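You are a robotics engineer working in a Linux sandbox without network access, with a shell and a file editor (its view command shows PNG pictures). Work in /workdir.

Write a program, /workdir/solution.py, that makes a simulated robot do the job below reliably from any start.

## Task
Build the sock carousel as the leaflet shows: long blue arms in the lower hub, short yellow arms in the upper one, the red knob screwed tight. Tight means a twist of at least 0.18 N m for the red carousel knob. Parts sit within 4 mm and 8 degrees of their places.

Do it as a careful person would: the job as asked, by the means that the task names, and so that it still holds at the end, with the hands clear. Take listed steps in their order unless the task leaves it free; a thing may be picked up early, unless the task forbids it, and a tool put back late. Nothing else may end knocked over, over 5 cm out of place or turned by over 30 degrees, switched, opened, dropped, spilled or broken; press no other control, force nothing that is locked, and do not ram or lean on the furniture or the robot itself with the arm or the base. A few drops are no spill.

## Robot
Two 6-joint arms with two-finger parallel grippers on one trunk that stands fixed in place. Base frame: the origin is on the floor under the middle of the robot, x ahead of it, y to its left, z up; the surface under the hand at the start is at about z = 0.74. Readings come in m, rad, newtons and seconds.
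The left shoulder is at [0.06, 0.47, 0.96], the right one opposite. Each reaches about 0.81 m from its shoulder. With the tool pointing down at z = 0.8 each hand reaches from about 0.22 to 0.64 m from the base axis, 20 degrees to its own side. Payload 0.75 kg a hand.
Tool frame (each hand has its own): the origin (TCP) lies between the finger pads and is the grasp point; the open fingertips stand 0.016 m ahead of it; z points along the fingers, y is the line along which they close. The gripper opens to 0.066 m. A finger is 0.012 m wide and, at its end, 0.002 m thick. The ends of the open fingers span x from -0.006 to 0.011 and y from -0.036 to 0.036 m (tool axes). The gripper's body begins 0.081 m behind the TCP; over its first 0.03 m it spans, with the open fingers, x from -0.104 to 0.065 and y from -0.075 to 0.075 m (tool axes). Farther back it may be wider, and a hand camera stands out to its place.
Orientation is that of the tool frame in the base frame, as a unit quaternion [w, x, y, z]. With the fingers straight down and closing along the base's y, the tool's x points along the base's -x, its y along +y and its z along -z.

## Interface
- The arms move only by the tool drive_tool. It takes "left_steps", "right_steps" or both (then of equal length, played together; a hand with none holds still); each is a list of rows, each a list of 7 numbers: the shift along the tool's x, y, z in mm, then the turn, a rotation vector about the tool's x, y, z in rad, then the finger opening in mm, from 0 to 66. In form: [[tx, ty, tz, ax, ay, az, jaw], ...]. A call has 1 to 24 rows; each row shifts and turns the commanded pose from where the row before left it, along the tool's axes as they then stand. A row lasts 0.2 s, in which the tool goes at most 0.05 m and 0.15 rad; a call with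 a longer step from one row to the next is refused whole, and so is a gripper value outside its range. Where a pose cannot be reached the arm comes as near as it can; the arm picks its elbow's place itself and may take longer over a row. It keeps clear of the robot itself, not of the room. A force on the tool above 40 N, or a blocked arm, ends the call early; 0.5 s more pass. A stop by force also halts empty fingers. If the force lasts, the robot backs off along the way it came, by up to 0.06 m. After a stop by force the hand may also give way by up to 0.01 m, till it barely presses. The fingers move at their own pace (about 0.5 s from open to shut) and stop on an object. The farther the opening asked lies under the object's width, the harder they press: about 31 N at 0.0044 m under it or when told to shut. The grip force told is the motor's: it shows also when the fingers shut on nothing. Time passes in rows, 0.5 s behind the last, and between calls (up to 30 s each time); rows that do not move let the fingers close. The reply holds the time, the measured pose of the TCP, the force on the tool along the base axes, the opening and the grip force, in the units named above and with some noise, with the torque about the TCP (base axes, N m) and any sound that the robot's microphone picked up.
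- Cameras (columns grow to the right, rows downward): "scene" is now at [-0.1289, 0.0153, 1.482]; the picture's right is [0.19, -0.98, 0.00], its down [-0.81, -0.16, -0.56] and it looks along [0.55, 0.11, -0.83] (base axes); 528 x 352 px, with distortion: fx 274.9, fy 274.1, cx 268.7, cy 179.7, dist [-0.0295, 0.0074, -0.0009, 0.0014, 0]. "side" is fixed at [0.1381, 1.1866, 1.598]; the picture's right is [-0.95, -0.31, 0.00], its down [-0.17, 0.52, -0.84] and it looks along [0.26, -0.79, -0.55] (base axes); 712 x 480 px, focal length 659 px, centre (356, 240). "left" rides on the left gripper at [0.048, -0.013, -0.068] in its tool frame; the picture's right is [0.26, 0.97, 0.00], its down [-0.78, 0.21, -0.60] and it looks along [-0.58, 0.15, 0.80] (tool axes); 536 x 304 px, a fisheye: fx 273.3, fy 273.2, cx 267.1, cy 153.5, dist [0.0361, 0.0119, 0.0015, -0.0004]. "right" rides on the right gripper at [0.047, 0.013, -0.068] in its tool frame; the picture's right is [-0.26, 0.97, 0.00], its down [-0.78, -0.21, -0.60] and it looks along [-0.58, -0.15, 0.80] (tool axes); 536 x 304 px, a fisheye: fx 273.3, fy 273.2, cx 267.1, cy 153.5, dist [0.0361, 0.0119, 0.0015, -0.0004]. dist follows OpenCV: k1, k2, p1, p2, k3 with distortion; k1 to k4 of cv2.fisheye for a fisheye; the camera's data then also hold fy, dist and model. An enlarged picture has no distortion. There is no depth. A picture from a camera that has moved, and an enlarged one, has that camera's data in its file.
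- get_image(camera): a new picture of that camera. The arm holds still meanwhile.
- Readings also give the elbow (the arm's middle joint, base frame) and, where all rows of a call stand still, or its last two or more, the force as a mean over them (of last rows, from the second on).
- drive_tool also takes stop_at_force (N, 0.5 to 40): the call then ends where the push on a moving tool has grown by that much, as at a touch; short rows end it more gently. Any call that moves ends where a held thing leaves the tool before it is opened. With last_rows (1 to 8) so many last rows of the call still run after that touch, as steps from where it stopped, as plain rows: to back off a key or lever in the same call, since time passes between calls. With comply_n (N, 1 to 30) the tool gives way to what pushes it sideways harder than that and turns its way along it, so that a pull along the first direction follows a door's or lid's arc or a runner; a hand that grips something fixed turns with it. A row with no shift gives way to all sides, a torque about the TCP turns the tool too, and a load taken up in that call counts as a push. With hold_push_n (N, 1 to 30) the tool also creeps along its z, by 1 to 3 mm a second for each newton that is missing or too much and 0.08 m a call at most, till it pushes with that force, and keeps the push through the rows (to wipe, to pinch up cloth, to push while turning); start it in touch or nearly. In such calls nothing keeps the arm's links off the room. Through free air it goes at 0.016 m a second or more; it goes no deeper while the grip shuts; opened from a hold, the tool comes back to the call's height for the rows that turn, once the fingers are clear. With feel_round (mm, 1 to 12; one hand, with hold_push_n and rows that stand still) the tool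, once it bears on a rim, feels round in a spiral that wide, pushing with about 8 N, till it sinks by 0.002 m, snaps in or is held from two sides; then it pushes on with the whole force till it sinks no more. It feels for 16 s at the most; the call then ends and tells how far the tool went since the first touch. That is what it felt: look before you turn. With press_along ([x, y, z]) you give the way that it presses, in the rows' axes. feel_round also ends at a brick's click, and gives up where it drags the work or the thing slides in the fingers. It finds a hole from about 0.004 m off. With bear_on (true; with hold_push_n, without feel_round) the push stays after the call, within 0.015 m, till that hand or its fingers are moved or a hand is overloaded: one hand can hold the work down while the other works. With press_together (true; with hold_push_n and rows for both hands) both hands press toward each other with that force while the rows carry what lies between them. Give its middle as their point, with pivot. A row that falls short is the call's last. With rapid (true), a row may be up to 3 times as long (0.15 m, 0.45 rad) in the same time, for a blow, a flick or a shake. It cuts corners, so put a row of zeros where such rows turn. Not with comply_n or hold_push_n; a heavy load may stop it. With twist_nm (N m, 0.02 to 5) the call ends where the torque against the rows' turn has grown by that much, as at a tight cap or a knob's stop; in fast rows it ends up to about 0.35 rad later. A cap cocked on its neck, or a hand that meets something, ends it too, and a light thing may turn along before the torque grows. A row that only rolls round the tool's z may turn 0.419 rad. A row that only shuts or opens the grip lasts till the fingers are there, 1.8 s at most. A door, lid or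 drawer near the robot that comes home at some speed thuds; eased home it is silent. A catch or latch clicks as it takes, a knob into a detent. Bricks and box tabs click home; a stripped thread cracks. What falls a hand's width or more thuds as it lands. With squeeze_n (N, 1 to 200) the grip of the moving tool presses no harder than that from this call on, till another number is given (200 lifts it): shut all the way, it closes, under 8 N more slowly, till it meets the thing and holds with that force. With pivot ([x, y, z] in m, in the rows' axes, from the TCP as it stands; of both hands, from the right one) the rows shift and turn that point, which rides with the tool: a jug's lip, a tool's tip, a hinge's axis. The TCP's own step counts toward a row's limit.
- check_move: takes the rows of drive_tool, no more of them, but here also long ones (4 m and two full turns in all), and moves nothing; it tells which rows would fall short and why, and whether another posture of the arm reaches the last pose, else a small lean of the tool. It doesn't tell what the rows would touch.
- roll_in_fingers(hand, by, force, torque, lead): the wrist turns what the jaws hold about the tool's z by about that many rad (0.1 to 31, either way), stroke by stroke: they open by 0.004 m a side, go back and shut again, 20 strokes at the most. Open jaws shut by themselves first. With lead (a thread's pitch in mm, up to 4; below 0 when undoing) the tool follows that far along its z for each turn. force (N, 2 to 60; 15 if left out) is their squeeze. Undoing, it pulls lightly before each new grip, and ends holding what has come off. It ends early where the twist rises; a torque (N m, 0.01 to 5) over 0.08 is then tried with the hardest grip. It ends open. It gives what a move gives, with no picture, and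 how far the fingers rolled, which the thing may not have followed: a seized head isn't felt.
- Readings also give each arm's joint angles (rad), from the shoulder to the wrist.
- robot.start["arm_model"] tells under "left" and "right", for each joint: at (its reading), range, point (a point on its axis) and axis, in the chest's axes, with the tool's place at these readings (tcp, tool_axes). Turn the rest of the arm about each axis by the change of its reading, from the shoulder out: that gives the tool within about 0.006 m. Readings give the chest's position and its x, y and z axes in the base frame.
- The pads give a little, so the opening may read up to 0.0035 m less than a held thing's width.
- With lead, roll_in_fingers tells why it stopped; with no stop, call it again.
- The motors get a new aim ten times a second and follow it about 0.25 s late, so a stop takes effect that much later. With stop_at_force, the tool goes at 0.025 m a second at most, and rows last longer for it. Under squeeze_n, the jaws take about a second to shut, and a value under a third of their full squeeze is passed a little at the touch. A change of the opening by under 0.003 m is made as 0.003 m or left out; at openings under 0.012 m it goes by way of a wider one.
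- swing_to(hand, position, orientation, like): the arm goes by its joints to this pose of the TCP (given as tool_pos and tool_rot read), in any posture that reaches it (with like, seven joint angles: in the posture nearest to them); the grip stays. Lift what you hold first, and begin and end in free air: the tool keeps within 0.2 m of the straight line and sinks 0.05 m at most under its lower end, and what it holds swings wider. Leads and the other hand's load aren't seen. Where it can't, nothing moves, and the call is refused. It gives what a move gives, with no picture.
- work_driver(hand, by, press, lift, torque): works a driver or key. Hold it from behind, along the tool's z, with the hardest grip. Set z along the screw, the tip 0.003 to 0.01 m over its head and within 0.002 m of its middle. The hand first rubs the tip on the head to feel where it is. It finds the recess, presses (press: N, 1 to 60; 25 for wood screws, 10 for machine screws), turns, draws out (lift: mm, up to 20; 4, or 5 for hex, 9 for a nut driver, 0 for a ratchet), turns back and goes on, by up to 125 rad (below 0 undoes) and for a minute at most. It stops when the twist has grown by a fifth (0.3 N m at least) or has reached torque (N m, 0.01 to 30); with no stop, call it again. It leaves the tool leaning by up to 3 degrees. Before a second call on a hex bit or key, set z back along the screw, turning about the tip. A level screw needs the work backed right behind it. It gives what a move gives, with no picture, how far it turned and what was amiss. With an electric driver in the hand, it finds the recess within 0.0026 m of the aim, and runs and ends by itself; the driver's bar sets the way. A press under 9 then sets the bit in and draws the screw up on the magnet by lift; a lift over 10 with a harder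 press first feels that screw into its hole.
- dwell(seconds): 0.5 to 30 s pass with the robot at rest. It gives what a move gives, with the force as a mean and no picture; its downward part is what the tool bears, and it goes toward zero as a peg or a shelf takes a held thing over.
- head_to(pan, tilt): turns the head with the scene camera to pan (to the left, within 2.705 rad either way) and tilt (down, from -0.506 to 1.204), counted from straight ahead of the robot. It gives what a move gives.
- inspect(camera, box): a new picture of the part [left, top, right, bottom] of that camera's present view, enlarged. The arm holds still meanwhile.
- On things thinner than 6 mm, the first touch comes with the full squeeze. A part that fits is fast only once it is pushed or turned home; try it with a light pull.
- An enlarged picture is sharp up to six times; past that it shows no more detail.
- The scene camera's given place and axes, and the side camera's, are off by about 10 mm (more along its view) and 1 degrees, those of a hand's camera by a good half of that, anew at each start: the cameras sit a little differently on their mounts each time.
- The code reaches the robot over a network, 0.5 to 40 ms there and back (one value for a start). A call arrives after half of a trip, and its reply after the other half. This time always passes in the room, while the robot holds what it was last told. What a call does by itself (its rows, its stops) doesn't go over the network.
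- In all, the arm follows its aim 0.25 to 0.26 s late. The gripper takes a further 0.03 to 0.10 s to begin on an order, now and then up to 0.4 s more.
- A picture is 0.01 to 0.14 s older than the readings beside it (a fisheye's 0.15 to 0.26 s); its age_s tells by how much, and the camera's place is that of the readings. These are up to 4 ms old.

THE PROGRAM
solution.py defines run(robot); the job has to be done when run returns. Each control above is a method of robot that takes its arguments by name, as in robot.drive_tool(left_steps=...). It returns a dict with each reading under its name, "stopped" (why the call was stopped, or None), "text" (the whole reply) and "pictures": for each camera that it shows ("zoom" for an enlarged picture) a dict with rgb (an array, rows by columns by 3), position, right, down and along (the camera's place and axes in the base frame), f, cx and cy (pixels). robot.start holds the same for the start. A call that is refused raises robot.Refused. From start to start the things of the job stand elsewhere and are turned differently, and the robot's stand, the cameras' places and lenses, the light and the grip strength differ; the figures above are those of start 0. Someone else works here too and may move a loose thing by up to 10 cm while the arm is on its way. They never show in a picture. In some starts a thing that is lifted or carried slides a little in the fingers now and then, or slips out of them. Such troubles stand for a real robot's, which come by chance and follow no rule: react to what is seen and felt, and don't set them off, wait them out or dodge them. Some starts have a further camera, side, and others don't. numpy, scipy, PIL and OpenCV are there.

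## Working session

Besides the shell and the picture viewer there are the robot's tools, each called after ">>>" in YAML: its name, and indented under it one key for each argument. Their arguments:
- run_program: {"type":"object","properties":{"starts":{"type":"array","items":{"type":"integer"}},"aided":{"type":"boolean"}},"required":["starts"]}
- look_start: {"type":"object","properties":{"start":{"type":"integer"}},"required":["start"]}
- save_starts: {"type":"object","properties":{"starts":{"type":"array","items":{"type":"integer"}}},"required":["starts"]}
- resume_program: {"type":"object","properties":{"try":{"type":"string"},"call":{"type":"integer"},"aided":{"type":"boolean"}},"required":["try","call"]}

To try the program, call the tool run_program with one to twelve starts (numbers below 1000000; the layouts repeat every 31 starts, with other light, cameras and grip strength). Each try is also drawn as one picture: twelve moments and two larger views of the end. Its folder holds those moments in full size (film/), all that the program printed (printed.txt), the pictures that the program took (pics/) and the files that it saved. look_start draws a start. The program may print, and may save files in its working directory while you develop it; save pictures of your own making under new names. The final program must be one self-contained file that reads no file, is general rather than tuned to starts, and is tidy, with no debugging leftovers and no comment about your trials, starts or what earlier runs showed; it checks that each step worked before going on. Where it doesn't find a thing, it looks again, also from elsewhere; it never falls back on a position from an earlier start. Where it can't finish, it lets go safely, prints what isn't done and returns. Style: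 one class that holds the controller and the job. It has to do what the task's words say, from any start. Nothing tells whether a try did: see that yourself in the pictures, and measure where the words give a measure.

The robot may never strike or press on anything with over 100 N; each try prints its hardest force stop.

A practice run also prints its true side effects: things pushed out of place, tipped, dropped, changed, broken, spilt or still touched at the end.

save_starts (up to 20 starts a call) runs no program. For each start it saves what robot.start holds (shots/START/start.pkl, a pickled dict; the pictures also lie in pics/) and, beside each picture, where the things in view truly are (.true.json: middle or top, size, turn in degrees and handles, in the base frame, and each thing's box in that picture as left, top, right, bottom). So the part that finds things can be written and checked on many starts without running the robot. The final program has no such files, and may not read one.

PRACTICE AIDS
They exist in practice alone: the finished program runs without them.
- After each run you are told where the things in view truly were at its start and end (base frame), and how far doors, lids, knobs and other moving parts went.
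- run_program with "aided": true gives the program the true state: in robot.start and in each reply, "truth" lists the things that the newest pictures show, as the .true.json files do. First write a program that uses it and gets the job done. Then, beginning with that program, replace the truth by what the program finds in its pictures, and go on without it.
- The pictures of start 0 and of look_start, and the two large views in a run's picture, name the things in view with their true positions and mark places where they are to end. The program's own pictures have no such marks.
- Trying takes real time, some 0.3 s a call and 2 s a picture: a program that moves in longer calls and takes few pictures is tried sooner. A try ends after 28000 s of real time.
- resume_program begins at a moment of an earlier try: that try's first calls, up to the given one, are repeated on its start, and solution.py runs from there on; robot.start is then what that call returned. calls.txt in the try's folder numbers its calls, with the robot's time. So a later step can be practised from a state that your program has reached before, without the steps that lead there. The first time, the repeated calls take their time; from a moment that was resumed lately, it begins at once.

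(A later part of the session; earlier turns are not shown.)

```bash
cd /workdir && cat src/10_geometry.py src/20_shapes.py src/25_models.py
```

```text
"""Builds the sock carousel.  Lengths are in mm, poses are 4 x 4 matrices in the base frame."""
import functools
import itertools
from types import SimpleNamespace

import cv2
import numpy as np
from numpy.linalg import inv, norm
from scipy.linalg import block_diag
from scipy.sparse.csgraph import dijkstra
from scipy.spatial import ConvexHull, cKDTree
from scipy.spatial.distance import cdist
from scipy.spatial.transform import Rotation

UP = np.array([0.0, 0.0, 1.0])
# A colour is a wedge: rows of weights for log(R/G), log(G/B) and the light thrown back by wood, and an offset.
COLOURS = {"blue": [(-1, -1, 0.7, -0.15), (0, -2, 1, 0.05)], "yellow": [(-2, 1, 0, -0.1), (0, 1.5, 0, -0.4)],
           "teal": [(-1, 0, 0.3, -0.15), (0, 2, 0, 0.4)], "red": [(1, -1, 0, -0.15), (1.5, 0, 0, -0.45)],
           "wood": [(1, 1, 0, -0.25)]}
EDGE_KINDS = ("rim", "dark", "edge")


class Record(SimpleNamespace):
    __eq__, __ne__, __hash__ = object.__eq__, object.__ne__, object.__hash__


# ---------------------------------------------------------------------------- poses

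def frame(place=(0, 0, 0), turn=(0, 0, 0)):
    """A pose from a place and a rotation vector or matrix."""
    pose = np.eye(4)
    pose[:3, 3] = place
    pose[:3, :3] = turn if np.ndim(turn) == 2 else cv2.Rodrigues(np.array(turn, float))[0]
    return pose


def at(x=0.0, y=0.0, z=0.0):
    pose = np.eye(4)
    pose[:3, 3] = x, y, z
    return pose


def about(axis, degrees):
    pose, c, s = np.eye(4), np.cos(np.radians(degrees)), np.sin(np.radians(degrees))
    i, j = (axis + 1) % 3, (axis + 2) % 3
    pose[i, i], pose[i, j], pose[j, i], pose[j, j] = c, -s, s, c
    return pose


def rx(degrees):
    return about(0, degrees)


def ry(degrees):
    return about(1, degrees)


def rz(degrees):
    return about(2, degrees)


def carry(pose, points):
    return np.asarray(points, float) @ pose[:3, :3].T + pose[:3, 3]


def unit(vector):
    return np.asarray(vector) / (norm(vector) + 1e-12)


def rotvec(pose):
    return Rotation.from_matrix(pose[:3, :3]).as_rotvec()


def gap(a, b):
    """Shift and rotation vector from pose a to pose b, in a's axes."""
    step = inv(a) @ b
    return np.r_[step[:3, 3], rotvec(step)]


def nudge(pose, step):
    return pose @ frame(step[:3], step[3:])


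def adjoint(relative):
    """Turns a small step of one frame into that of a frame which is fixed to it."""
    back = relative[:3, :3].T
    return np.block([[back, back @ np.cross(relative[:3, 3], np.eye(3))], [np.zeros((3, 3)), back]])


def between(a, b, share):
    return nudge(a, gap(a, b) * share)


def heading(vector):
    return np.degrees(np.arctan2(vector[1], vector[0]))


def wrap(degrees, period=360):
    return (degrees + period / 2) % period - period / 2


def angle(a, b):
    return np.degrees(np.arccos(np.clip(unit(a) @ unit(b), -1, 1)))


def swing_onto(a, b):
    """The least rotation that takes direction a to direction b."""
    return frame(turn=unit(np.cross(a, b)) * np.radians(angle(a, b)))


def placed(pose, place):
    return frame(place, pose[:3, :3])


# ---------------------------------------------------------------------------- kinematics

def links(hand, q):
    """Frames at the shoulder, the elbow, the wrist and the TCP for six joint angles in degrees."""
    shoulder = at(*hand.shoulder) @ rz(q[0]) @ ry(q[1])
    elbow = shoulder @ at(z=hand.upper) @ ry(q[2])
    wrist = elbow @ at(z=hand.fore) @ rz(q[3]) @ ry(q[4])
    return shoulder, elbow, wrist, wrist @ at(z=hand.tool) @ rz(q[5])


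def forward(hand, q):
    return links(hand, q)[3]


def jacobian(hand, q):
    """Motion of the tool, as gap() gives it, for a degree of each joint."""
    shoulder, elbow, wrist, tool = links(hand, q)
    axes = np.array([UP, shoulder[:3, 1], elbow[:3, 1], elbow[:3, 2], wrist[:3, 1], wrist[:3, 2]])
    pivots = np.array([shoulder, shoulder, elbow, wrist, wrist, wrist])[:, :3, 3]
    shifts = np.cross(axes, tool[:3, 3] - pivots)
    return np.radians(np.c_[shifts @ tool[:3, :3], axes @ tool[:3, :3]].T)


def joint_step(hand, q, step, damping=0.02):
    """The small joint motion that best makes a step of the tool; stays small near a singularity."""
    scale = np.array([1, 1, 1, 60, 60, 60])
    motion = jacobian(hand, q) * scale[:, None]
    return np.linalg.solve(motion.T @ motion + damping ** 2 * np.eye(6), motion.T @ (step * scale))


def postures(hand, pose):
    """The elbow-up joint angles that give a tool pose, whatever the joints' ranges."""
    wrist = pose[:3, 3] - hand.tool * pose[:3, 2] - hand.shoulder
    bend = (wrist @ wrist - hand.upper ** 2 - hand.fore ** 2) / (2 * hand.upper * hand.fore)
    if abs(bend) >= 1:
        return []
    bend = np.arccos(bend)
    lean = np.arctan2(norm(wrist[:2]), wrist[2]) - np.arctan2(
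        hand.fore * np.sin(bend), hand.upper + hand.fore * np.cos(bend))
    base = [heading(wrist), np.degrees(lean), np.degrees(bend)]
    rest = (rz(base[0]) @ ry(base[1] + base[2]))[:3, :3].T @ pose[:3, :3]
    found = []
    for roll in heading(rest[:, 2]), wrap(heading(rest[:, 2]) + 180):
        level = rz(-roll)[:3, :3] @ rest
        found.append(np.r_[base, roll, heading(level[[2, 0], 2]), heading(level[1, [1, 0]])])
    return found


def inverse(hand, pose, spare=4):
    """The posture within the joints' ranges that has the forearm least rolled, or None."""
    good = [q for q in postures(hand, pose)
            if (q > hand.low + spare).all() and (q < hand.high - spare).all() and abs(q[3]) < 115]
    return min(good, key=lambda q: abs(q[3]), default=None)


def hand_from(model, chest):
    """The arm's dimensions, and how its readings map to the joint angles used here."""
    moving = [0, 1, 3, 4, 5, 6]
    points = (np.array(model["point"]) + chest) * 1000
    tool = frame((np.array(model["tcp"]) + chest) * 1000,
                 Rotation.from_matrix(np.transpose(model["tool_axes"])).as_matrix())
    hand = Record(shoulder=points[1], upper=norm(points[3] - points[1]), moving=moving,
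                 fore=norm(points[5] - points[3]), tool=norm(tool[:3, 3] - points[5]))
    q = min(postures(hand, tool), key=lambda q: abs(q[3]))
    axes = tool[:3, :3] @ jacobian(hand, q)[3:]
    hand.sign = np.sign((axes.T * np.array(model["axis"])[moving]).sum(1))
    hand.zero = q - hand.sign * np.degrees(model["at"])[moving]
    ends = hand.zero[:, None] + hand.sign[:, None] * np.degrees(model["range"])[moving]
    hand.low, hand.high = ends.min(1), ends.max(1)
    hand.low[2] = 16
    return hand


def tool_reading(reply, name):
    return frame(np.array(reply[name + "_tool_pos"]) * 1000,
                 Rotation.from_quat(np.roll(reply[name + "_tool_rot"], -1)).as_matrix())


# ---------------------------------------------------------------------------- shapes

def ring(radius, z, sides=40):
    turns = np.arange(sides) * 2 * np.pi / sides
    return np.c_[radius * np.cos(turns), radius * np.sin(turns), np.full(sides, z)]


def lathe(*profile):
    return np.vstack([ring(radius, z) for radius, z in profile])


def block(xs, ys, zs):
    return np.array(list(itertools.product(xs, ys, zs)), float)


def solid(corners):
    """A convex body: its corners, its faces as half-spaces and a ball round it."""
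    hull = ConvexHull(corners)
    faces = hull.equations[np.unique(hull.equations.round(3), axis=0, return_index=True)[1]]
    middle = (corners.min(0) + corners.max(0)) / 2
    return Record(corners=corners, faces=faces, middle=middle, radius=norm(corners - middle, axis=1).max(),
                  low=corners.min(0), high=corners.max(0), triangles=corners[hull.simplices])


def skin(solids, pitch=4.0):
    """Points about a pitch apart on the surfaces of convex bodies."""
    points = []
    for triangle in np.vstack([piece.triangles for piece in solids]):
        n = int(norm(triangle - np.roll(triangle, 1, 0), axis=1).max() / pitch * 1.5) + 1
        i, j = np.nonzero(np.add.outer(np.arange(n + 1), np.arange(n + 1)) <= n)
        points.append(np.c_[i, j, n - i - j] @ triangle / n)
    points = np.vstack(points)
    points = points[np.argsort(-norm(points - points.mean(0), axis=1))]
    return points[np.unique((points / pitch).round(), axis=0, return_index=True)[1]]


def shape(kind, colour, pieces, marks=(), extras=(), rough=0.1, **more):
    """A thing's model: the convex pieces whose outline shows, marks on its top and bottom, and further pieces."""
    solids = [solid(corners) for corners in (*pieces, *extras)]
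    corners = np.vstack([piece.corners for piece in solids])
    middle = (corners.min(0) + corners.max(0)) / 2
    return Record(kind=kind, colour=colour, shown=len(pieces), solids=solids, marks=list(marks), corners=corners,
                  points=skin(solids), key=skin(solids[:len(pieces)], 12), middle=middle, radius=norm(corners - middle, axis=1).max(),
                  height=corners[:, 2].max(), rough=rough, **more)


def pierced(piece, eye, points, reach):
    """Which rays from the eye through the points meet a convex body within a share of their length."""
    start = piece.faces[:, :3] @ eye + piece.faces[:, 3]
    rate = (points - eye) @ piece.faces[:, :3].T
    cross = -start / np.where(np.abs(rate) < 1e-9, 1e-9, rate)
    enter, leave = np.where(rate < 0, cross, 0).max(1), np.where(rate >= 0, cross, np.inf).min(1)
    return enter < np.minimum(leave, reach)


def distance(piece, points, limit):
    """About how far the nearest point lies outside a convex body, up to a limit."""
    near = points[((points > piece.low - limit) & (points < piece.high + limit)).all(1)]
    if not len(near):
        return limit
    return min(limit, (near @ piece.faces[:, :3].T + piece.faces[:, 3]).max(1).min())


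def hub_shape(colour):
    slot = np.array([(12.65, -4.27, 24), (24.4, -4.27, 24), (24.4, 4.27, 24), (12.65, 4.27, 24)])
    marks = [(carry(rz(72 * i), slot), "dark") for i in range(5)] + [(ring(5.57, z), "dark") for z in (0, 24)]
    return shape("hub", colour, [lathe((28, 0), (29, 1), (29, 23), (28, 24))], marks)


def arm_shape(colour, end, pegs):
    """The origin is the middle of the tenon's root, x runs out along the bar."""
    bar = np.vstack([block((-5.25, end), (-3.2, 3.2), (0.5, 9)), block((-4.75, end - 0.5), (-3.7, 3.7), (0.5, 9)),
                     block((-4.75, end - 0.5), (-3.2, 3.2), (0, 9.5))])
    tenon = np.vstack([block((-5.45, 5.45), (-3.8, 3.8), (0, -17.6)), block((-3.8, 3.8), (-2.2, 2.2), (-20.3,))])
    return shape("arm", colour, [bar, tenon], extras=[block((x - 4.5, x + 4.5), (-3.3, 3.3), (-23, 0)) for x in pegs], end=end)


def board_shape(dowels):
    """A board with its rack of two notched rails, and its dowels."""
    rails = [block((x - 3, x + 3), (-100, 100), (8, 35)) for x in (21, 63)]
    notches = [block((x - 3, x + 3), (y + side - 2, y + side + 2), (35, 42))
               for x in (21, 63) for y in range(-80, 81, 40) for side in (-7, 7)]
    dowels = [lathe((6, 8), (6, 24)) + (x, y, 0) for x, y in dowels]
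    return shape("board", "wood", [block((-130, 130), (-125, 125), (0, 8))], extras=rails + notches + dowels,
                 half=np.array([130, 125]))


SHAPES = {
    "foot": shape("foot", None, [lathe((75, 0), (75, 11), (14, 20)), lathe((4.95, 20), (4.95, 224.4)),
                                 lathe((3.9, 224.4), (3.9, 235.6)), lathe((3.1, 235.6), (3.1, 238))]),
    "post": shape("post", None, [lathe((12, 0), (12, 75))],
                  [(ring(radius, z), kind) for radius, kind in ((12, "edge"), (6.5, "dark")) for z in (0, 75)]),
    "blue hub": hub_shape("blue"),
    "blue arm": arm_shape("blue", 121.7, (46, 80, 114)),
    "spool": shape("spool", None, [lathe((27, 10.7), (27, 13.5)), lathe((11.5, 13.5), (11.5, 56))],
                   [(ring(11.5, 56), "edge"), (ring(5.6, 56), "dark")], [lathe((11.5, 0), (11.5, 10.7))]),
    "yellow hub": hub_shape("yellow"),
    "yellow arm": arm_shape("yellow", 87.8, (46, 80)),
    "cover": shape("cover", "teal", [lathe((28, 10.7), (28, 18.8), (22.3, 23), (11, 26)), lathe((11.5, 0), (11.5, 10.7))],
                   [(ring(5.6, 26), "dark")]),
    "knob": shape("knob", "red", [lathe((9.4, 0), (9.4, 14)), lathe((14.2, 14), (14.2, 25.8), (9.7, 28))], rough=0.6),
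    "canopy": shape("canopy", None, [lathe((156, 96), (156, 129)), lathe((107, 176), (107, 209))]),
    "left board": board_shape([(-75, -16)]),
    "right board": board_shape([(-75, 89), (-75, -89)]),
}
HOLDS = {"foot": (10, (60, 90)), "post": (24, (60, 45)), "hub": (58, (14, 17)), "spool": (23, (42, 34)),
         "cover": (56, (15,)), "knob": (29, (20,))}
SIDE_TILTS = {"post": 90, "hub": 90, "spool": 110, "cover": 30, "knob": 72}
SEATS = {"foot": 0, "post": 20, "blue hub": 95, "spool": 119, "yellow hub": 175, "cover": 199, "knob": 225}
PARTS = {"left": ["blue hub", "knob", "post"] + ["blue arm"] * 5,
         "right": ["yellow hub", "cover", "spool"] + ["yellow arm"] * 5}

FINGER = np.vstack([block((-4, 9), (0.5, 3), (16,)), block((-32, 32), (0.5, 26), (-60, -81))])
FINGERS = [solid(FINGER), solid(FINGER * (1, -1, 1))]
HAND_BODY = [solid(block((-35, 35), (-75, 75), (-81, -125))), solid(block((-35, 35), (-35, 35), (-125, -200))),
             solid(block((-104, -30), (-24, 24), (-81, -140))), solid(block((25, 65), (-28, 28), (-54, -90)))]
HAND_POINTS, FINGER_POINTS = skin(HAND_BODY, 10), skin(FINGERS[:1], 6)
LOW_CORNERS = np.vstack([block((-4, 9), (-10, 10), (16,)), *(piece.corners for piece in HAND_BODY)])
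FOREARM_POINTS = np.vstack([ring(45, z, 12) for z in range(0, 331, 15)])
FOREARM = solid(np.vstack([ring(35, 0, 8), ring(35, 330, 8)]))
LEAFLET_ROOM = block((410,), range(-290, 291, 10), range(0, 301, 10))
BODY_ROOM, WRIST_RADIUS = 4, 50
TABLE, STAND_FRONT, STAND_TOP, BOARD_TOP = 740.0, 215, 835.0, 8
SLOT_RADIUS, ROD_TOP, RAIL_TOP, TENON = 18.5, 238, 35, 20.3
KNOB_GRIP, STROKE, PITCH, TWIST, ATTEMPTS = 27, 330, 1.25, 0.3, 8
TABLE_VIEW = block((260, 780), (-520, 640), (TABLE, TABLE + 60))


def finger_poses(tool, jaw):
    return tool @ at(y=jaw / 2), tool @ at(y=-jaw / 2)


def hand_bodies(jaw, load=None):
    """The convex bodies of a hand and its load: their poses in the tool's frame, and the room each is given."""
    bodies = [(pose, piece, 0) for pose, piece in zip(finger_poses(np.eye(4), jaw), FINGERS)]
    bodies += [(np.eye(4), piece, BODY_ROOM) for piece in HAND_BODY]
    return bodies + [(load.grip, piece, 0) for piece in (load.shape.solids if load else ())]


def hand_points(jaw):
    finger = FINGER_POINTS + (0, jaw / 2, 0)
    return np.vstack([HAND_POINTS, finger, finger * (1, -1, 1)])


def room_round(bodies, points, limit):
    points = points[norm(points - (0, 0, -80), axis=1) < 220 + limit]
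    for pose, piece, pad in bodies:
        limit = min(limit, distance(piece, carry(inv(pose), points), limit + pad) - pad)
    return limit


def opening(hand):
    return max(hand.jaw, hand.width)


def friction_band(hand, q):
    """How far a command has to lie from each joint's angle to move it down, and to move it up."""
    _, elbow, wrist, tool = frames = links(hand, q)
    upper, fore, tip = np.diff([pose[:3, 3] for pose in frames], axis=0) @ rz(q[0])[:3, 0] / 1000
    twist, bend = np.cross(UP, tool[:3, 2]) @ np.c_[elbow[:3, 2], wrist[:3, 1]]
    down = [-0.13, -0.25 - 4.5 * upper - 4.7 * fore - 2.3 * tip, -0.14 - 2 * fore - 0.4 * tip, -0.16, -0.18, -0.1]
    up = [0.13, 0.16 - 1.9 * upper - fore - tip, 0.29 - 0.9 * fore - 0.6 * tip, 0.15, 0.29, 0.1]
    return np.array([down, up]) - (0, 0, 0, 0.5 * twist, 0.15 * bend, 0)


def strain(q):
    """How awkward a posture is for fine work."""
    return abs(q[3]) / 8 + max(abs(q[4]) - 60, 0) / 3 + max(25 - abs(q[4]), 0) + max(45 - q[2], 0) / 2


def slot_pose(hub_pose, k):
    return hub_pose @ rz(72 * k) @ at(SLOT_RADIUS, 0, 24)


def arm_grasps(end):
    """Ways to hold an arm across its bar, or edgewise by a peg; a skewed one squares up as the jaws shut."""
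    found = []

    def add(x, z, side, lean, turn, offsets, width, skews):
        square = at(x, 0, z) @ side @ ry(180 + lean) @ rz(turn)
        for offset, skew in itertools.product(offsets, skews):
            found.append(Record(tool=at(x, 0, z) @ rx(skew) @ at(-x, 0, -z) @ square @ at(*offset), width=width,
                                grip=inv(square @ at(*offset)), middle=np.array([x, 0, z]), across=square[:3, 1],
                                style=(x, z, lean, turn, side.tobytes(), offset[2]),
                                cost=abs(skew) + abs(offset[1]) / 2 + 5 * (z < 0)))

    for x, lean, turn in itertools.product((14, 22, 30, 38, 46, 54, 63, 72, 85, 100), range(-60, 61, 15), (0, 180)):
        add(x, 4.7, rx(0), lean, turn, [(-2, 0, -11), (-2, 0, -5)], 7.5, (0, -20, 20, -35, 35))
    for lean, turn, roll in itertools.product(range(-45, 46, 15), (0, 180), (90, -90, 180)):
        back = 16 - (2.5 - 6.5 * abs(np.sin(np.radians(lean)))) / np.cos(np.radians(lean))
        offsets = [(-2.5, shift, -back) for shift in (0, -4, 4)]
        for x in 22, 29, 63, 97:
            add(x, 4.7, rx(roll), lean, turn, offsets, 7.5 if roll == 180 else 9.5, (0, -20, 20))
        for x, width in ((0, 10.9), (46, 9), (80, 9)) if roll != 180 else ():
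            add(x, -11, rx(roll) @ rz(90), lean, turn, offsets[:1], width, (0,))
    return [grasp for grasp in found if grasp.middle[0] < end - 6]


def round_grasps(kind):
    """Ways to hold a round part across its axis; the steepest leans are for one that lies upside down."""
    (width, heights), found = HOLDS[kind], []
    leans = (0, 15, 25, 32, 40, 50, 62, 70, 80, 90, 115, 140, 165, 180, -15, -30, -65)
    for height, lean, back, bearing in itertools.product(heights, leans, (6, 11), range(0, 360, 15)):
        tool = at(z=height) @ rz(bearing) @ ry(180 - lean) @ at(*((0, 0, -back - 2) if kind == "knob" else (-2, 0, -back)))
        found.append(Record(tool=tool, width=width, grip=inv(tool), middle=height * UP, across=None,
                            style=(height, lean, back), cost=back - 6))
    return found


@functools.cache
def grasps(name):
    """Ways to hold a thing: the tool's pose in the thing's frame, and the thing's middle and width between the pads."""
    model = SHAPES[name]
    return arm_grasps(model.end) if model.kind == "arm" else round_grasps(model.kind)


def gripped(relative, grasp):
    """A thing's pose in the tool's frame once the jaws have centred it and squared it up."""
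    across = unit(relative[1, :3] * (1, 1, 0)) if grasp.across is None else grasp.across
    square = swing_onto(relative[:3, :3] @ across, np.array([0, 1, 0])) @ placed(relative, 0)
    return at(*carry(relative, grasp.middle) * (1, 0, 1)) @ square @ at(*-grasp.middle)
```

```bash
cd /workdir && cat src/30_vision.py src/32_mosaic.py src/35_search.py
```

```text
# ---------------------------------------------------------------------------- pictures

def shot_from(picture, pose):
    rgb = picture["rgb"].astype(np.float32)
    logs = np.log(cv2.GaussianBlur(rgb, (0, 0), 0.8) + 6)
    return Record(rgb=rgb, logs=logs, f=picture["f"], centre=np.array([picture["cx"], picture["cy"]]) - 0.5,
                  size=np.array(rgb.shape[1::-1]), pose=pose, layers={}, screens=[], doubt=(0.6, 0.15))


def camera_pose(picture):
    axes = np.transpose([picture["right"], picture["down"], picture["along"]])
    return frame(np.array(picture["position"]) * 1000, Rotation.from_matrix(axes).as_matrix())


def layer(shot, name, blur=0):
    """How far each pixel has a colour (0 to 1), is "tinted", "light" or "white", or its log colour (None)."""
    if (name, blur) not in shot.layers:
        if blur:
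            image = cv2.GaussianBlur(layer(shot, name), (0, 0), blur)
        elif name is None:
            image = shot.logs
        elif name == "light":
            image = shot.logs.mean(2)
        elif name == "white":
            image = shot.logs.min(2)
        elif name == "tinted":
            image = np.clip((np.ptp(shot.logs, axis=2) - 0.35) / 0.2, 0, 1)
        else:
            warmth = cv2.blur(np.clip(shot.logs[..., 0] - shot.logs[..., 2], 0, 0.7), (int(0.15 * shot.f),) * 2)
            sides = [shot.logs @ np.float32((a, b - a, -b)) + c * warmth + offset for a, b, c, offset in COLOURS[name]]
            image = np.clip(np.min(sides, 0) / 0.5, 0, 1)
        shot.layers[name, blur] = image
    return shot.layers[name, blur]


def pixels(shot, points):
    local = carry(inv(shot.pose), points)
    return local[..., :2] / np.maximum(local[..., 2:], 1) * shot.f + shot.centre


def inside(shot, spots, margin=4):
    return ((spots > margin) & (spots < shot.size - 1 - margin)).all(-1)


def sample(image, spots):
    spots = spots.astype(np.float32)
    return cv2.remap(image, spots[..., 0], spots[..., 1], cv2.INTER_LINEAR, borderMode=cv2.BORDER_REPLICATE)


def covered(eye, points, screens, colour=None):
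    """Which points are hidden by screens, or stand before a screen of their own colour."""
    hidden = np.zeros(len(points), bool)
    rays = (points - eye) / norm(points - eye, axis=1)[:, None]
    middles = np.reshape([pose[:3, :3] @ piece.middle + pose[:3, 3] - eye for pose, piece, _ in screens], (-1, 3))
    close = (middles @ rays.T) ** 2 > ((middles ** 2).sum(1) - [piece.radius ** 2 for _, piece, _ in screens])[:, None]
    for k in np.flatnonzero(close.any(1)):
        (pose, piece, tint), near = screens[k], close[k] & ~hidden
        hidden[near] = pierced(piece, (eye - pose[:3, 3]) @ pose[:3, :3], (points[near] - pose[:3, 3]) @ pose[:3, :3],
                               np.inf if colour and tint == colour else 0.998)
    return hidden


def screens_of(things):
    return [(thing.pose, piece, thing.shape.colour if k < thing.shape.shown else None)
            for thing in things for k, piece in enumerate(thing.shape.solids)]


def outline(thing, shot, others=(), pitch=6):
    """Points in a thing's frame on its visible edges, their outward normals in the picture, and their kinds."""
    model, eye = thing.shape, shot.pose[:3, 3]
    lines = [(piece.corners, "rim") for piece in model.solids[:model.shown]]
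    level = carry(inv(thing.pose), eye)[2]
    lines += [(corners, kind) for corners, kind in model.marks if (level > corners[0, 2] + 5 if corners[0, 2] else level < -5)]
    found = []
    for k, (corners, kind) in enumerate(lines):
        spots = np.clip(pixels(shot, carry(thing.pose, corners)), -5000, 5000)
        first = cv2.convexHull(spots.astype(np.float32), returnPoints=False)[:, 0]
        second = np.roll(first, -1)
        sides = spots[second] - spots[first]
        lengths = norm(sides, axis=1) + 1e-9
        along = np.arange(pitch / 2, lengths.sum(), pitch)
        side = np.searchsorted(np.cumsum(lengths), along)
        share = 1 - (np.cumsum(lengths)[side] - along) / lengths[side]
        points = corners[first[side]] + share[:, None] * (corners[second[side]] - corners[first[side]])
        normals = (sides[:, ::-1] * (1, -1) / lengths[:, None])[side]
        found.append(np.c_[points, normals, np.full(len(side), EDGE_KINDS.index(kind)), np.full(len(side), k)])
    found = np.vstack(found)
    found = found[inside(shot, pixels(shot, carry(thing.pose, found[:, :3])))]
    world = carry(thing.pose, found[:, :3])
    depth = (world - eye) @ shot.pose[:3, 2]
    beside = world + found[:, 3:5] @ shot.pose[:3, :2].T * (2.5 * depth / shot.f)[:, None]
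    beside += (eye - world) * (0.7 / depth)[:, None]
    screens, rim = screens_of([thing, *others]) + shot.screens, found[:, 5] == 0
    hidden = np.zeros(len(found), bool)
    hidden[rim] = covered(eye, beside[rim], screens, model.colour)
    hidden[~rim] = covered(eye, beside[~rim], screens)
    found = found[~hidden]
    return Record(points=found[:, :3], normals=found[:, 3:5], kinds=found[:, 5], line=found[:, 6])


def contrast(shot, colour, kinds, step, blur=0):
    """How well the step from outside to inside fits each edge point's kind, from -1 to 1."""
    def of_kind(kind):
        if kind == "dark":
            return np.clip(-step(layer(shot, "light", blur)) / 0.6, -1, 1)
        if kind == "rim" and colour:
            return step(layer(shot, colour, blur))
        return np.minimum(norm(step(layer(shot, None, blur)), axis=-1) / 0.5, 1)

    return sum((kinds == k)[:, None] * of_kind(kind) for k, kind in enumerate(EDGE_KINDS) if k in kinds)


def find_edges(thing, shot, edge, reach):
    """The picture's edges within a reach of pixels across an outline, and their weights."""
    spots = pixels(shot, carry(thing.pose, edge.points))
    shifts = np.arange(-reach - 3, reach + 3.1, 0.5)
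    probes = spots[:, None] + shifts[:, None] * edge.normals[:, None]

    def step(image):
        row = sample(image, probes)
        return (row[:, :-8] + row[:, 1:-7] + row[:, 2:-6] - row[:, 6:-2] - row[:, 7:-1] - row[:, 8:]) / 3

    fitting = np.maximum(contrast(shot, thing.shape.colour, edge.kinds, step) - 0.03, 0)
    strength = np.sqrt(fitting * norm(step(shot.rgb), axis=-1) / 150)
    shifts, each = shifts[4:-4], np.arange(len(spots))
    best = np.argmax((strength * np.exp(-0.5 * (shifts / reach) ** 2))[:, 1:-1], 1) + 1
    before, peak, after = strength[each, best - 1], strength[each, best], strength[each, best + 1]
    shift = shifts[best] + np.clip(0.25 * (before - after) / np.minimum(before - 2 * peak + after, -1e-6), -0.5, 0.5)
    return spots + shift[:, None] * edge.normals, np.clip((peak - 0.03) / 0.15, 0, 1)


def edge_terms(thing, shot, edge, hits):
    """How far the outline lies from the found edges, and how it moves with the thing and with the camera."""
    relative = inv(shot.pose) @ thing.pose
    local = carry(relative, edge.points)
    miss = ((hits - local[:, :2] / local[:, 2:] * shot.f - shot.centre) * edge.normals).sum(1)
    slope = np.c_[edge.normals, -(edge.normals * local[:, :2]).sum(1) / local[:, 2]] * shot.f / local[:, 2:]
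    own = slope @ relative[:3, :3]
    return miss, np.c_[own, np.cross(edge.points, own)], -np.c_[slope, np.cross(local, slope)]


def spread(millimetres, degrees, relative=np.eye(4)):
    """The covariance of a pose, from its doubts along the axes of a frame in which it is the relative pose."""
    lever = adjoint(relative) * np.r_[np.broadcast_to(millimetres, 3), np.radians(np.broadcast_to(degrees, 3))]
    return lever @ lever.T


def fit(things, doubts, shots, reaches=(12, 8, 5, 3, 2, 2)):
    """Moves the things, and the cameras within their doubts, till the outlines lie on the pictures' edges.

    Sets the match of each thing and picture (the share of outline that was found); gives the poses' covariance.
    """
    bodies = [*things, *shots]
    priors = [body.pose for body in bodies]
    stiffness = inv(block_diag(*doubts, *(spread(*shot.doubt) for shot in shots)))
    for reach in reaches:
        pairs = []
        for (i, thing), (j, shot) in itertools.product(enumerate(things), enumerate(shots, len(things))):
            edge = outline(thing, shot, [other for other in things if other is not thing], 5 + reach / 2)
            rough = thing.shape.rough * shot.f / norm((thing.pose - shot.pose)[:3, 3])
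            if len(edge.points):
                pairs.append((i, j, edge, rough, *find_edges(thing, shot, edge, reach + int(rough))))
        for _ in range(3):
            normal, tally = stiffness.copy(), np.zeros((len(bodies), 2))
            pull = stiffness @ np.concatenate([gap(body.pose, prior) for body, prior in zip(bodies, priors)])
            for i, j, edge, rough, hits, weights in pairs:
                miss, *slopes = edge_terms(bodies[i], bodies[j], edge, hits)
                tally[[i, j]] += (weights * (np.abs(miss) < 1.1 + rough)).sum(), len(miss)
                scale = np.hypot(0.4 * reach, rough)
                weights = weights / (1 + (miss / scale) ** 2) ** 2 / (1.25 * scale) ** 2
                slopes, index = np.hstack(slopes), np.r_[6 * i:6 * i + 6, 6 * j:6 * j + 6]
                normal[np.ix_(index, index)] += slopes.T @ (slopes * weights[:, None])
                pull[index] += slopes.T @ (weights * miss)
            for body, step in zip(bodies, np.linalg.solve(normal, pull).reshape(-1, 6)):
                body.pose = nudge(body.pose, step)
    for body, (found, total) in zip(bodies, tally):
        body.match, body.score = found / max(total, 20), 2 * found - total
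    return inv(normal)[:6 * len(things), :6 * len(things)]


def slide(thing, shots, shifts, grain, others=()):
    """For each shift of a thing, how well its outline then fits the pictures, seen at a grain in mm."""
    total, count = np.zeros(len(shifts)), np.zeros(len(shifts))
    for shot in shots:
        size = np.clip(grain * shot.f / norm(carry(thing.pose, thing.shape.middle) - shot.pose[:3, 3]), 1, 16)
        edge = outline(thing, shot, others, max(5, 2 * size))
        if not len(edge.points):
            continue
        spots = pixels(shot, carry(thing.pose, edge.points)[:, None] + shifts)
        across = edge.normals[:, None] * max(size, 1.5)

        def step(image):
            return sample(image, spots - across) - sample(image, spots + across)

        seen = inside(shot, spots, 1)
        total += (contrast(shot, thing.shape.colour, edge.kinds, step, round(size / 2)) * seen).sum(0)
        count += (0.5 + 0.5 * seen).sum(0)
    return total / np.maximum(count, 10)


def turned(thing, turn):
    """The pose of a thing after a turn about the vertical through its middle."""
    middle = carry(thing.pose, thing.shape.middle)
    return at(*middle) @ rz(turn) @ at(*-middle) @ thing.pose


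def best_move(thing, shots, shifts, turns=(0,), others=()):
    """The pose, of all with one of the shifts and turns, in which a thing fits the pictures best."""
    poses = [turned(thing, turn) for turn in turns]
    scores = np.array([slide(Record(shape=thing.shape, pose=pose), shots, shifts, 2, others) for pose in poses])
    turn, shift = np.unravel_index((scores - 0.002 * norm(shifts, axis=1)).argmax(), scores.shape)
    return at(*shifts[shift]) @ poses[turn]


def across(shot, thing, span):
    """Shifts of a thing square to the line of sight."""
    return grid(span, 1.5) @ swing_onto(UP, carry(thing.pose, thing.shape.middle) - shot.pose[:3, 3])[:3, :3].T


def register(things, options, shots, span=12, tie=0.1):
    """Gives things that set of poses, and the cameras those shifts, with which they fit the pictures best.

    The things but the first may lie off their poses, at a cost for each mm.
    """
    results = []
    for poses in options:
        trial = [Record(shape=thing.shape, pose=pose) for thing, pose in zip(things, poses)]
        total, moves = -0.02 * norm(gap(things[0].pose, poses[0])[3:]), []
        for shot in shots:
            shifts = across(shot, trial[0], span)
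            first, *rest = [slide(one, [shot], shifts, 2, [other for other in trial if other is not one]) for one in trial]
            costs = tie * cdist(shifts, shifts)
            scores = first + sum((score - costs).max(1) for score in rest) - 0.003 * norm(shifts, axis=1)
            total, moves = total + scores.max(), moves + [shifts[scores.argmax()]]
        results.append((total, poses, moves))
    _, poses, moves = max(results, key=lambda result: result[0])
    for thing, pose in zip(things, poses):
        thing.pose = pose
    for shot, move in zip(shots, moves):
        shot.pose = at(*-move) @ shot.pose


def grid(span, pitch):
    steps = np.arange(-(span // pitch), span // pitch + 1) * pitch
    return block(steps, steps, (0,))


def boxes_over(spots, size, most, aspect):
    """Boxes within a picture of a size, at most about so many pixels high, that together hold the spots."""
    low, high = np.clip(spots.min(0), 0, size), np.clip(spots.max(0), 0, size)
    counts = np.maximum(np.ceil((high - low) / (aspect, 1) / most), 1).astype(int)
    half = np.clip((((high - low) / counts + 10) / (aspect, 1)).max(), 60, size[1]) / 2 * np.array([aspect, 1])
    middles = [np.clip(low + (high - low) * (np.array(k) + 0.5) / counts, half, size - half) for k in np.ndindex(*counts)]
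    return [[int(value) for value in (*(middle - half), *(middle + half))] for middle in middles]


def stitched(tiles):
    """One picture from enlarged parts of the same view."""
    f = np.mean([tile["f"] for tile in tiles])
    corners = np.array([(np.array([(0, 0), tile["rgb"].shape[1::-1]]) - (tile["cx"], tile["cy"])) * f / tile["f"]
                        for tile in tiles])
    centre = -corners[:, 0].min(0)
    size = tuple((corners[:, 1].max(0) + centre).astype(int).tolist())
    total = np.zeros((size[1], size[0], 4), np.float32)
    for tile in tiles:
        scale, (rows, columns, _) = f / tile["f"], tile["rgb"].shape
        shift = centre - 0.5 - scale * (np.array([tile["cx"], tile["cy"]]) - 0.5)
        weight = np.outer(np.bartlett(rows), np.bartlett(columns))[..., None]
        part = cv2.warpAffine(np.float32(np.dstack([tile["rgb"] * weight, weight])), np.c_[scale * np.eye(2), shift], size)
        both = (part[..., 3] > 0.005) & (total[..., 3] > 0.005)
        if both.sum() > 200:
            part[..., :3] *= (total[both, :3] / total[both, 3:]).mean(0) / (part[both, :3] / part[both, 3:]).mean(0)
        total += part
    return {**tiles[0], "rgb": total[..., :3] / (total[..., 3:] + 1e-9), "f": f, "cx": centre[0], "cy": centre[1]}


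# ---------------------------------------------------------------------------- searching

PLAN = np.dstack([*np.mgrid[250:820:2.0, -620:700:2.0], np.zeros((285, 660))])


def silhouette(shot, screens):
    mask = np.zeros(shot.size[::-1], np.float32)
    for pose, piece, _ in screens:
        corners = carry(pose, piece.corners)
        if carry(inv(shot.pose), corners)[:, 2].min() > 10:
            hull = cv2.convexHull(np.clip(pixels(shot, corners) * 16, -1e5, 1e5).astype(np.int32))
            cv2.fillConvexPoly(mask, hull, 1, shift=4)
    return mask


def unexplained(shot, things):
    """1 where a picture shows neither the robot nor one of the things."""
    mask = (shot.rgb.max(2) > 0) * (1 - silhouette(shot, shot.screens + screens_of(things)))
    return cv2.erode(mask, np.ones((5, 5)), borderValue=0)


def merit(thing, doubt, shots, masks):
    """Fits a thing, and tells how much of the pictures it then explains."""
    model, shots = thing.shape, [Record(**vars(shot)) for shot in shots]
    fit([thing], [doubt], shots, (10, 7, 5, 3, 2))
    if model.kind in ("board", "foot"):
        return thing.score
    area, tint = 1e-9, 0
    for shot, mask in zip(shots, masks):
        covers = (mask * silhouette(shot, screens_of([thing])[:model.shown])) > 0
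        grain = (norm((thing.pose - shot.pose)[:3, 3]) / shot.f) ** 2
        area += covers.sum() * grain
        tint += np.minimum(layer(shot, model.colour or "tinted")[covers], 0.6).sum() * grain
    if model.colour:
        return (tint - 0.15 * area) * thing.match
    wrong = max(tint / area - 0.3, 0) * 3
    thing.match -= wrong
    return thing.score - 500 * wrong


def tenon_shown(arm, shots):
    """How much the pictures speak for (below 0: against) an arm's tenon being where its pose has it."""
    points, colour, total = carry(arm.pose, block((-2, 2), (0,), range(-5, -18, -3))), arm.shape.colour, 0
    for shot in shots:
        spots = pixels(shot, points)
        seen = inside(shot, spots) & (sample(shot.rgb, spots[None])[0].max(1) > 0)
        seen &= ~covered(shot.pose[:3, 3], points, shot.screens + screens_of([arm])[:1], colour)
        total += (np.minimum(sample(layer(shot, colour), spots[None])[0], 0.5) - 0.25)[seen].sum()
    return total


def same_bar(arm, turn, roll):
    """The pose of an arm whose bar lies in the same place, turned end for end or rolled."""
    bar = at(arm.shape.end / 2 - 2.6, 0, 4.7)
    return arm.pose @ bar @ rz(turn) @ rx(roll) @ inv(bar)


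def right_way_round(thing, shots):
    """Of all ways in which an arm with the same bar can lie, the one that the pictures bear out best."""
    if thing.shape.kind != "arm":
        return thing
    trials = [Record(**{**vars(thing), "pose": same_bar(thing, turn, roll)})
              for turn, roll in itertools.product((0, 180), (0, 90, 180, 270))]
    for trial in trials:
        views = [Record(**vars(shot)) for shot in shots]
        fit([trial], [spread(3, (8, 2, 2))], views, (10, 7, 5, 3, 2))
        trial.merit = tenon_shown(trial, views) + 8 * trial.match
    return max(trials, key=lambda trial: trial.merit)


def plan_view(shots, masks, name, z, pale=False):
    """The mean of the pictures' layers as they would look from straight above if all lay at one height."""
    total, count = 0, 0.5
    for shot, mask in zip(shots, masks):
        spots = pixels(shot, PLAN + z * UP)
        seen, view = sample(mask, spots), sample(layer(shot, name, 1), spots)
        seen *= 1 - sample(layer(shot, "tinted"), spots) * pale
        usual = 0 if name in COLOURS else np.median(view[seen > 0.5])
        total, count = total + seen * (view - usual), count + seen
    return np.float32(total / count)


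def stencil(length, width, rounding, rim, turn):
    """A filter for a rounded rectangle against the rim round it."""
    steps = np.arange(-(np.hypot(length, width) // 4 + rim), np.hypot(length, width) // 4 + rim + 1) * 2
    local = np.abs(carry(rz(-turn), block(steps, steps, (0,)))[:, :2]) - (length / 2, width / 2) + rounding
    outside = norm(np.maximum(local, 0), axis=1) + np.minimum(local.max(1), 0) - rounding
    body, ring_round = np.clip(0.5 - outside / 2, 0, 1), np.clip(rim / 2 + 0.5 - np.abs(outside - 1 - rim / 2), 0, 1)
    return np.float32(body / body.sum() - ring_round / ring_round.sum()).reshape(len(steps), -1)


def blobs(shots, masks, sign, region, count):
    """The poses in a region at which the pictures show a sign most clearly."""
    best, poses = np.full(PLAN.shape[:2], -np.inf), np.zeros((*PLAN.shape[:2], 2))
    filters = [sign.polarity * stencil(*sign.outline, turn) for turn in sign.turns]
    for z in sign.heights:
        view = plan_view(shots, masks, sign.layer, TABLE + z, sign.pale)
        for turn, kernel in zip(sign.turns, filters):
            response = cv2.filter2D(view, -1, kernel)
            poses[response > best] = TABLE + z, turn
            best = np.maximum(best, response)
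    best[~region], found = -np.inf, []
    for _ in range(count):
        index = np.unravel_index(best.argmax(), best.shape)
        found.append(at(*PLAN[index][:2], poses[index][0]) @ rz(poses[index][1]))
        best[(np.abs(carry(inv(found[-1]), PLAN)[..., :2]) < np.array(sign.outline[:2]) / 2 + 10).all(-1)] = -np.inf
    return found


def signs(model):
    """What gives a thing away from above, with the poses that it may then have; the usual ones come first."""
    def sign(name, outline, heights, anchor, rests=(np.eye(4),), turns=(0,), polarity=1, count=2, trust=1.0):
        return Record(layer=name, outline=outline, heights=heights, turns=turns, polarity=polarity, count=count, trust=trust,
                      poses=[rest @ at(*-np.array(anchor)) for rest in rests], pale=name == "light" and polarity > 0)

    if model.kind == "board":
        return [sign("wood", (260, 250, 0, 16), [8], 8 * UP, turns=range(-15, 16, 3), count=1)]
    if model.kind == "foot":
        return [sign("light", (150, 150, 75, 20), [10], 10 * UP, polarity=-1)]
    if model.kind == "arm":
        rests = [rz(turn) @ rx(roll) for turn in (0, 180) for roll in (0, 90, -90, 180)]
        return [sign(model.colour, (model.end + 5, 10, 0, 8), [8, 20, 32, 41], (model.end / 2 - 2.6, 0, 4.7), rests,
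                     range(0, 180, 4), count=3)]
    fallen = [ry(180)] + [rz(turn) @ ry(SIDE_TILTS[model.kind]) for turn in range(0, 360, 30)]
    if model.colour:
        width = HOLDS[model.kind][0]
        rests = [rz(turn) for turn in (range(0, 72, 9) if model.kind == "hub" else (0,))]
        return [sign(model.colour, (width, width, width / 2, 10), [20], 16 * UP, rests),
                sign(model.colour, (width, width, width / 2, 10), [20], model.middle, fallen, count=1, trust=0.7)]
    found = [sign("white", (10, 10, 5, 5), model.height + np.array([0, 8]), model.height * UP, polarity=-1, count=3)]
    for name, polarity in ("light", 1), ("tinted", -1):
        if model.kind == "post":
            found.append(sign(name, (75, 22, 0, 10), [12, 20], model.middle, [ry(-90)], range(-90, 90, 10), polarity, 3))
        else:
            found.append(sign(name, (46, 46, 23, 10), [24], model.middle, fallen, polarity=polarity))
    return found
```

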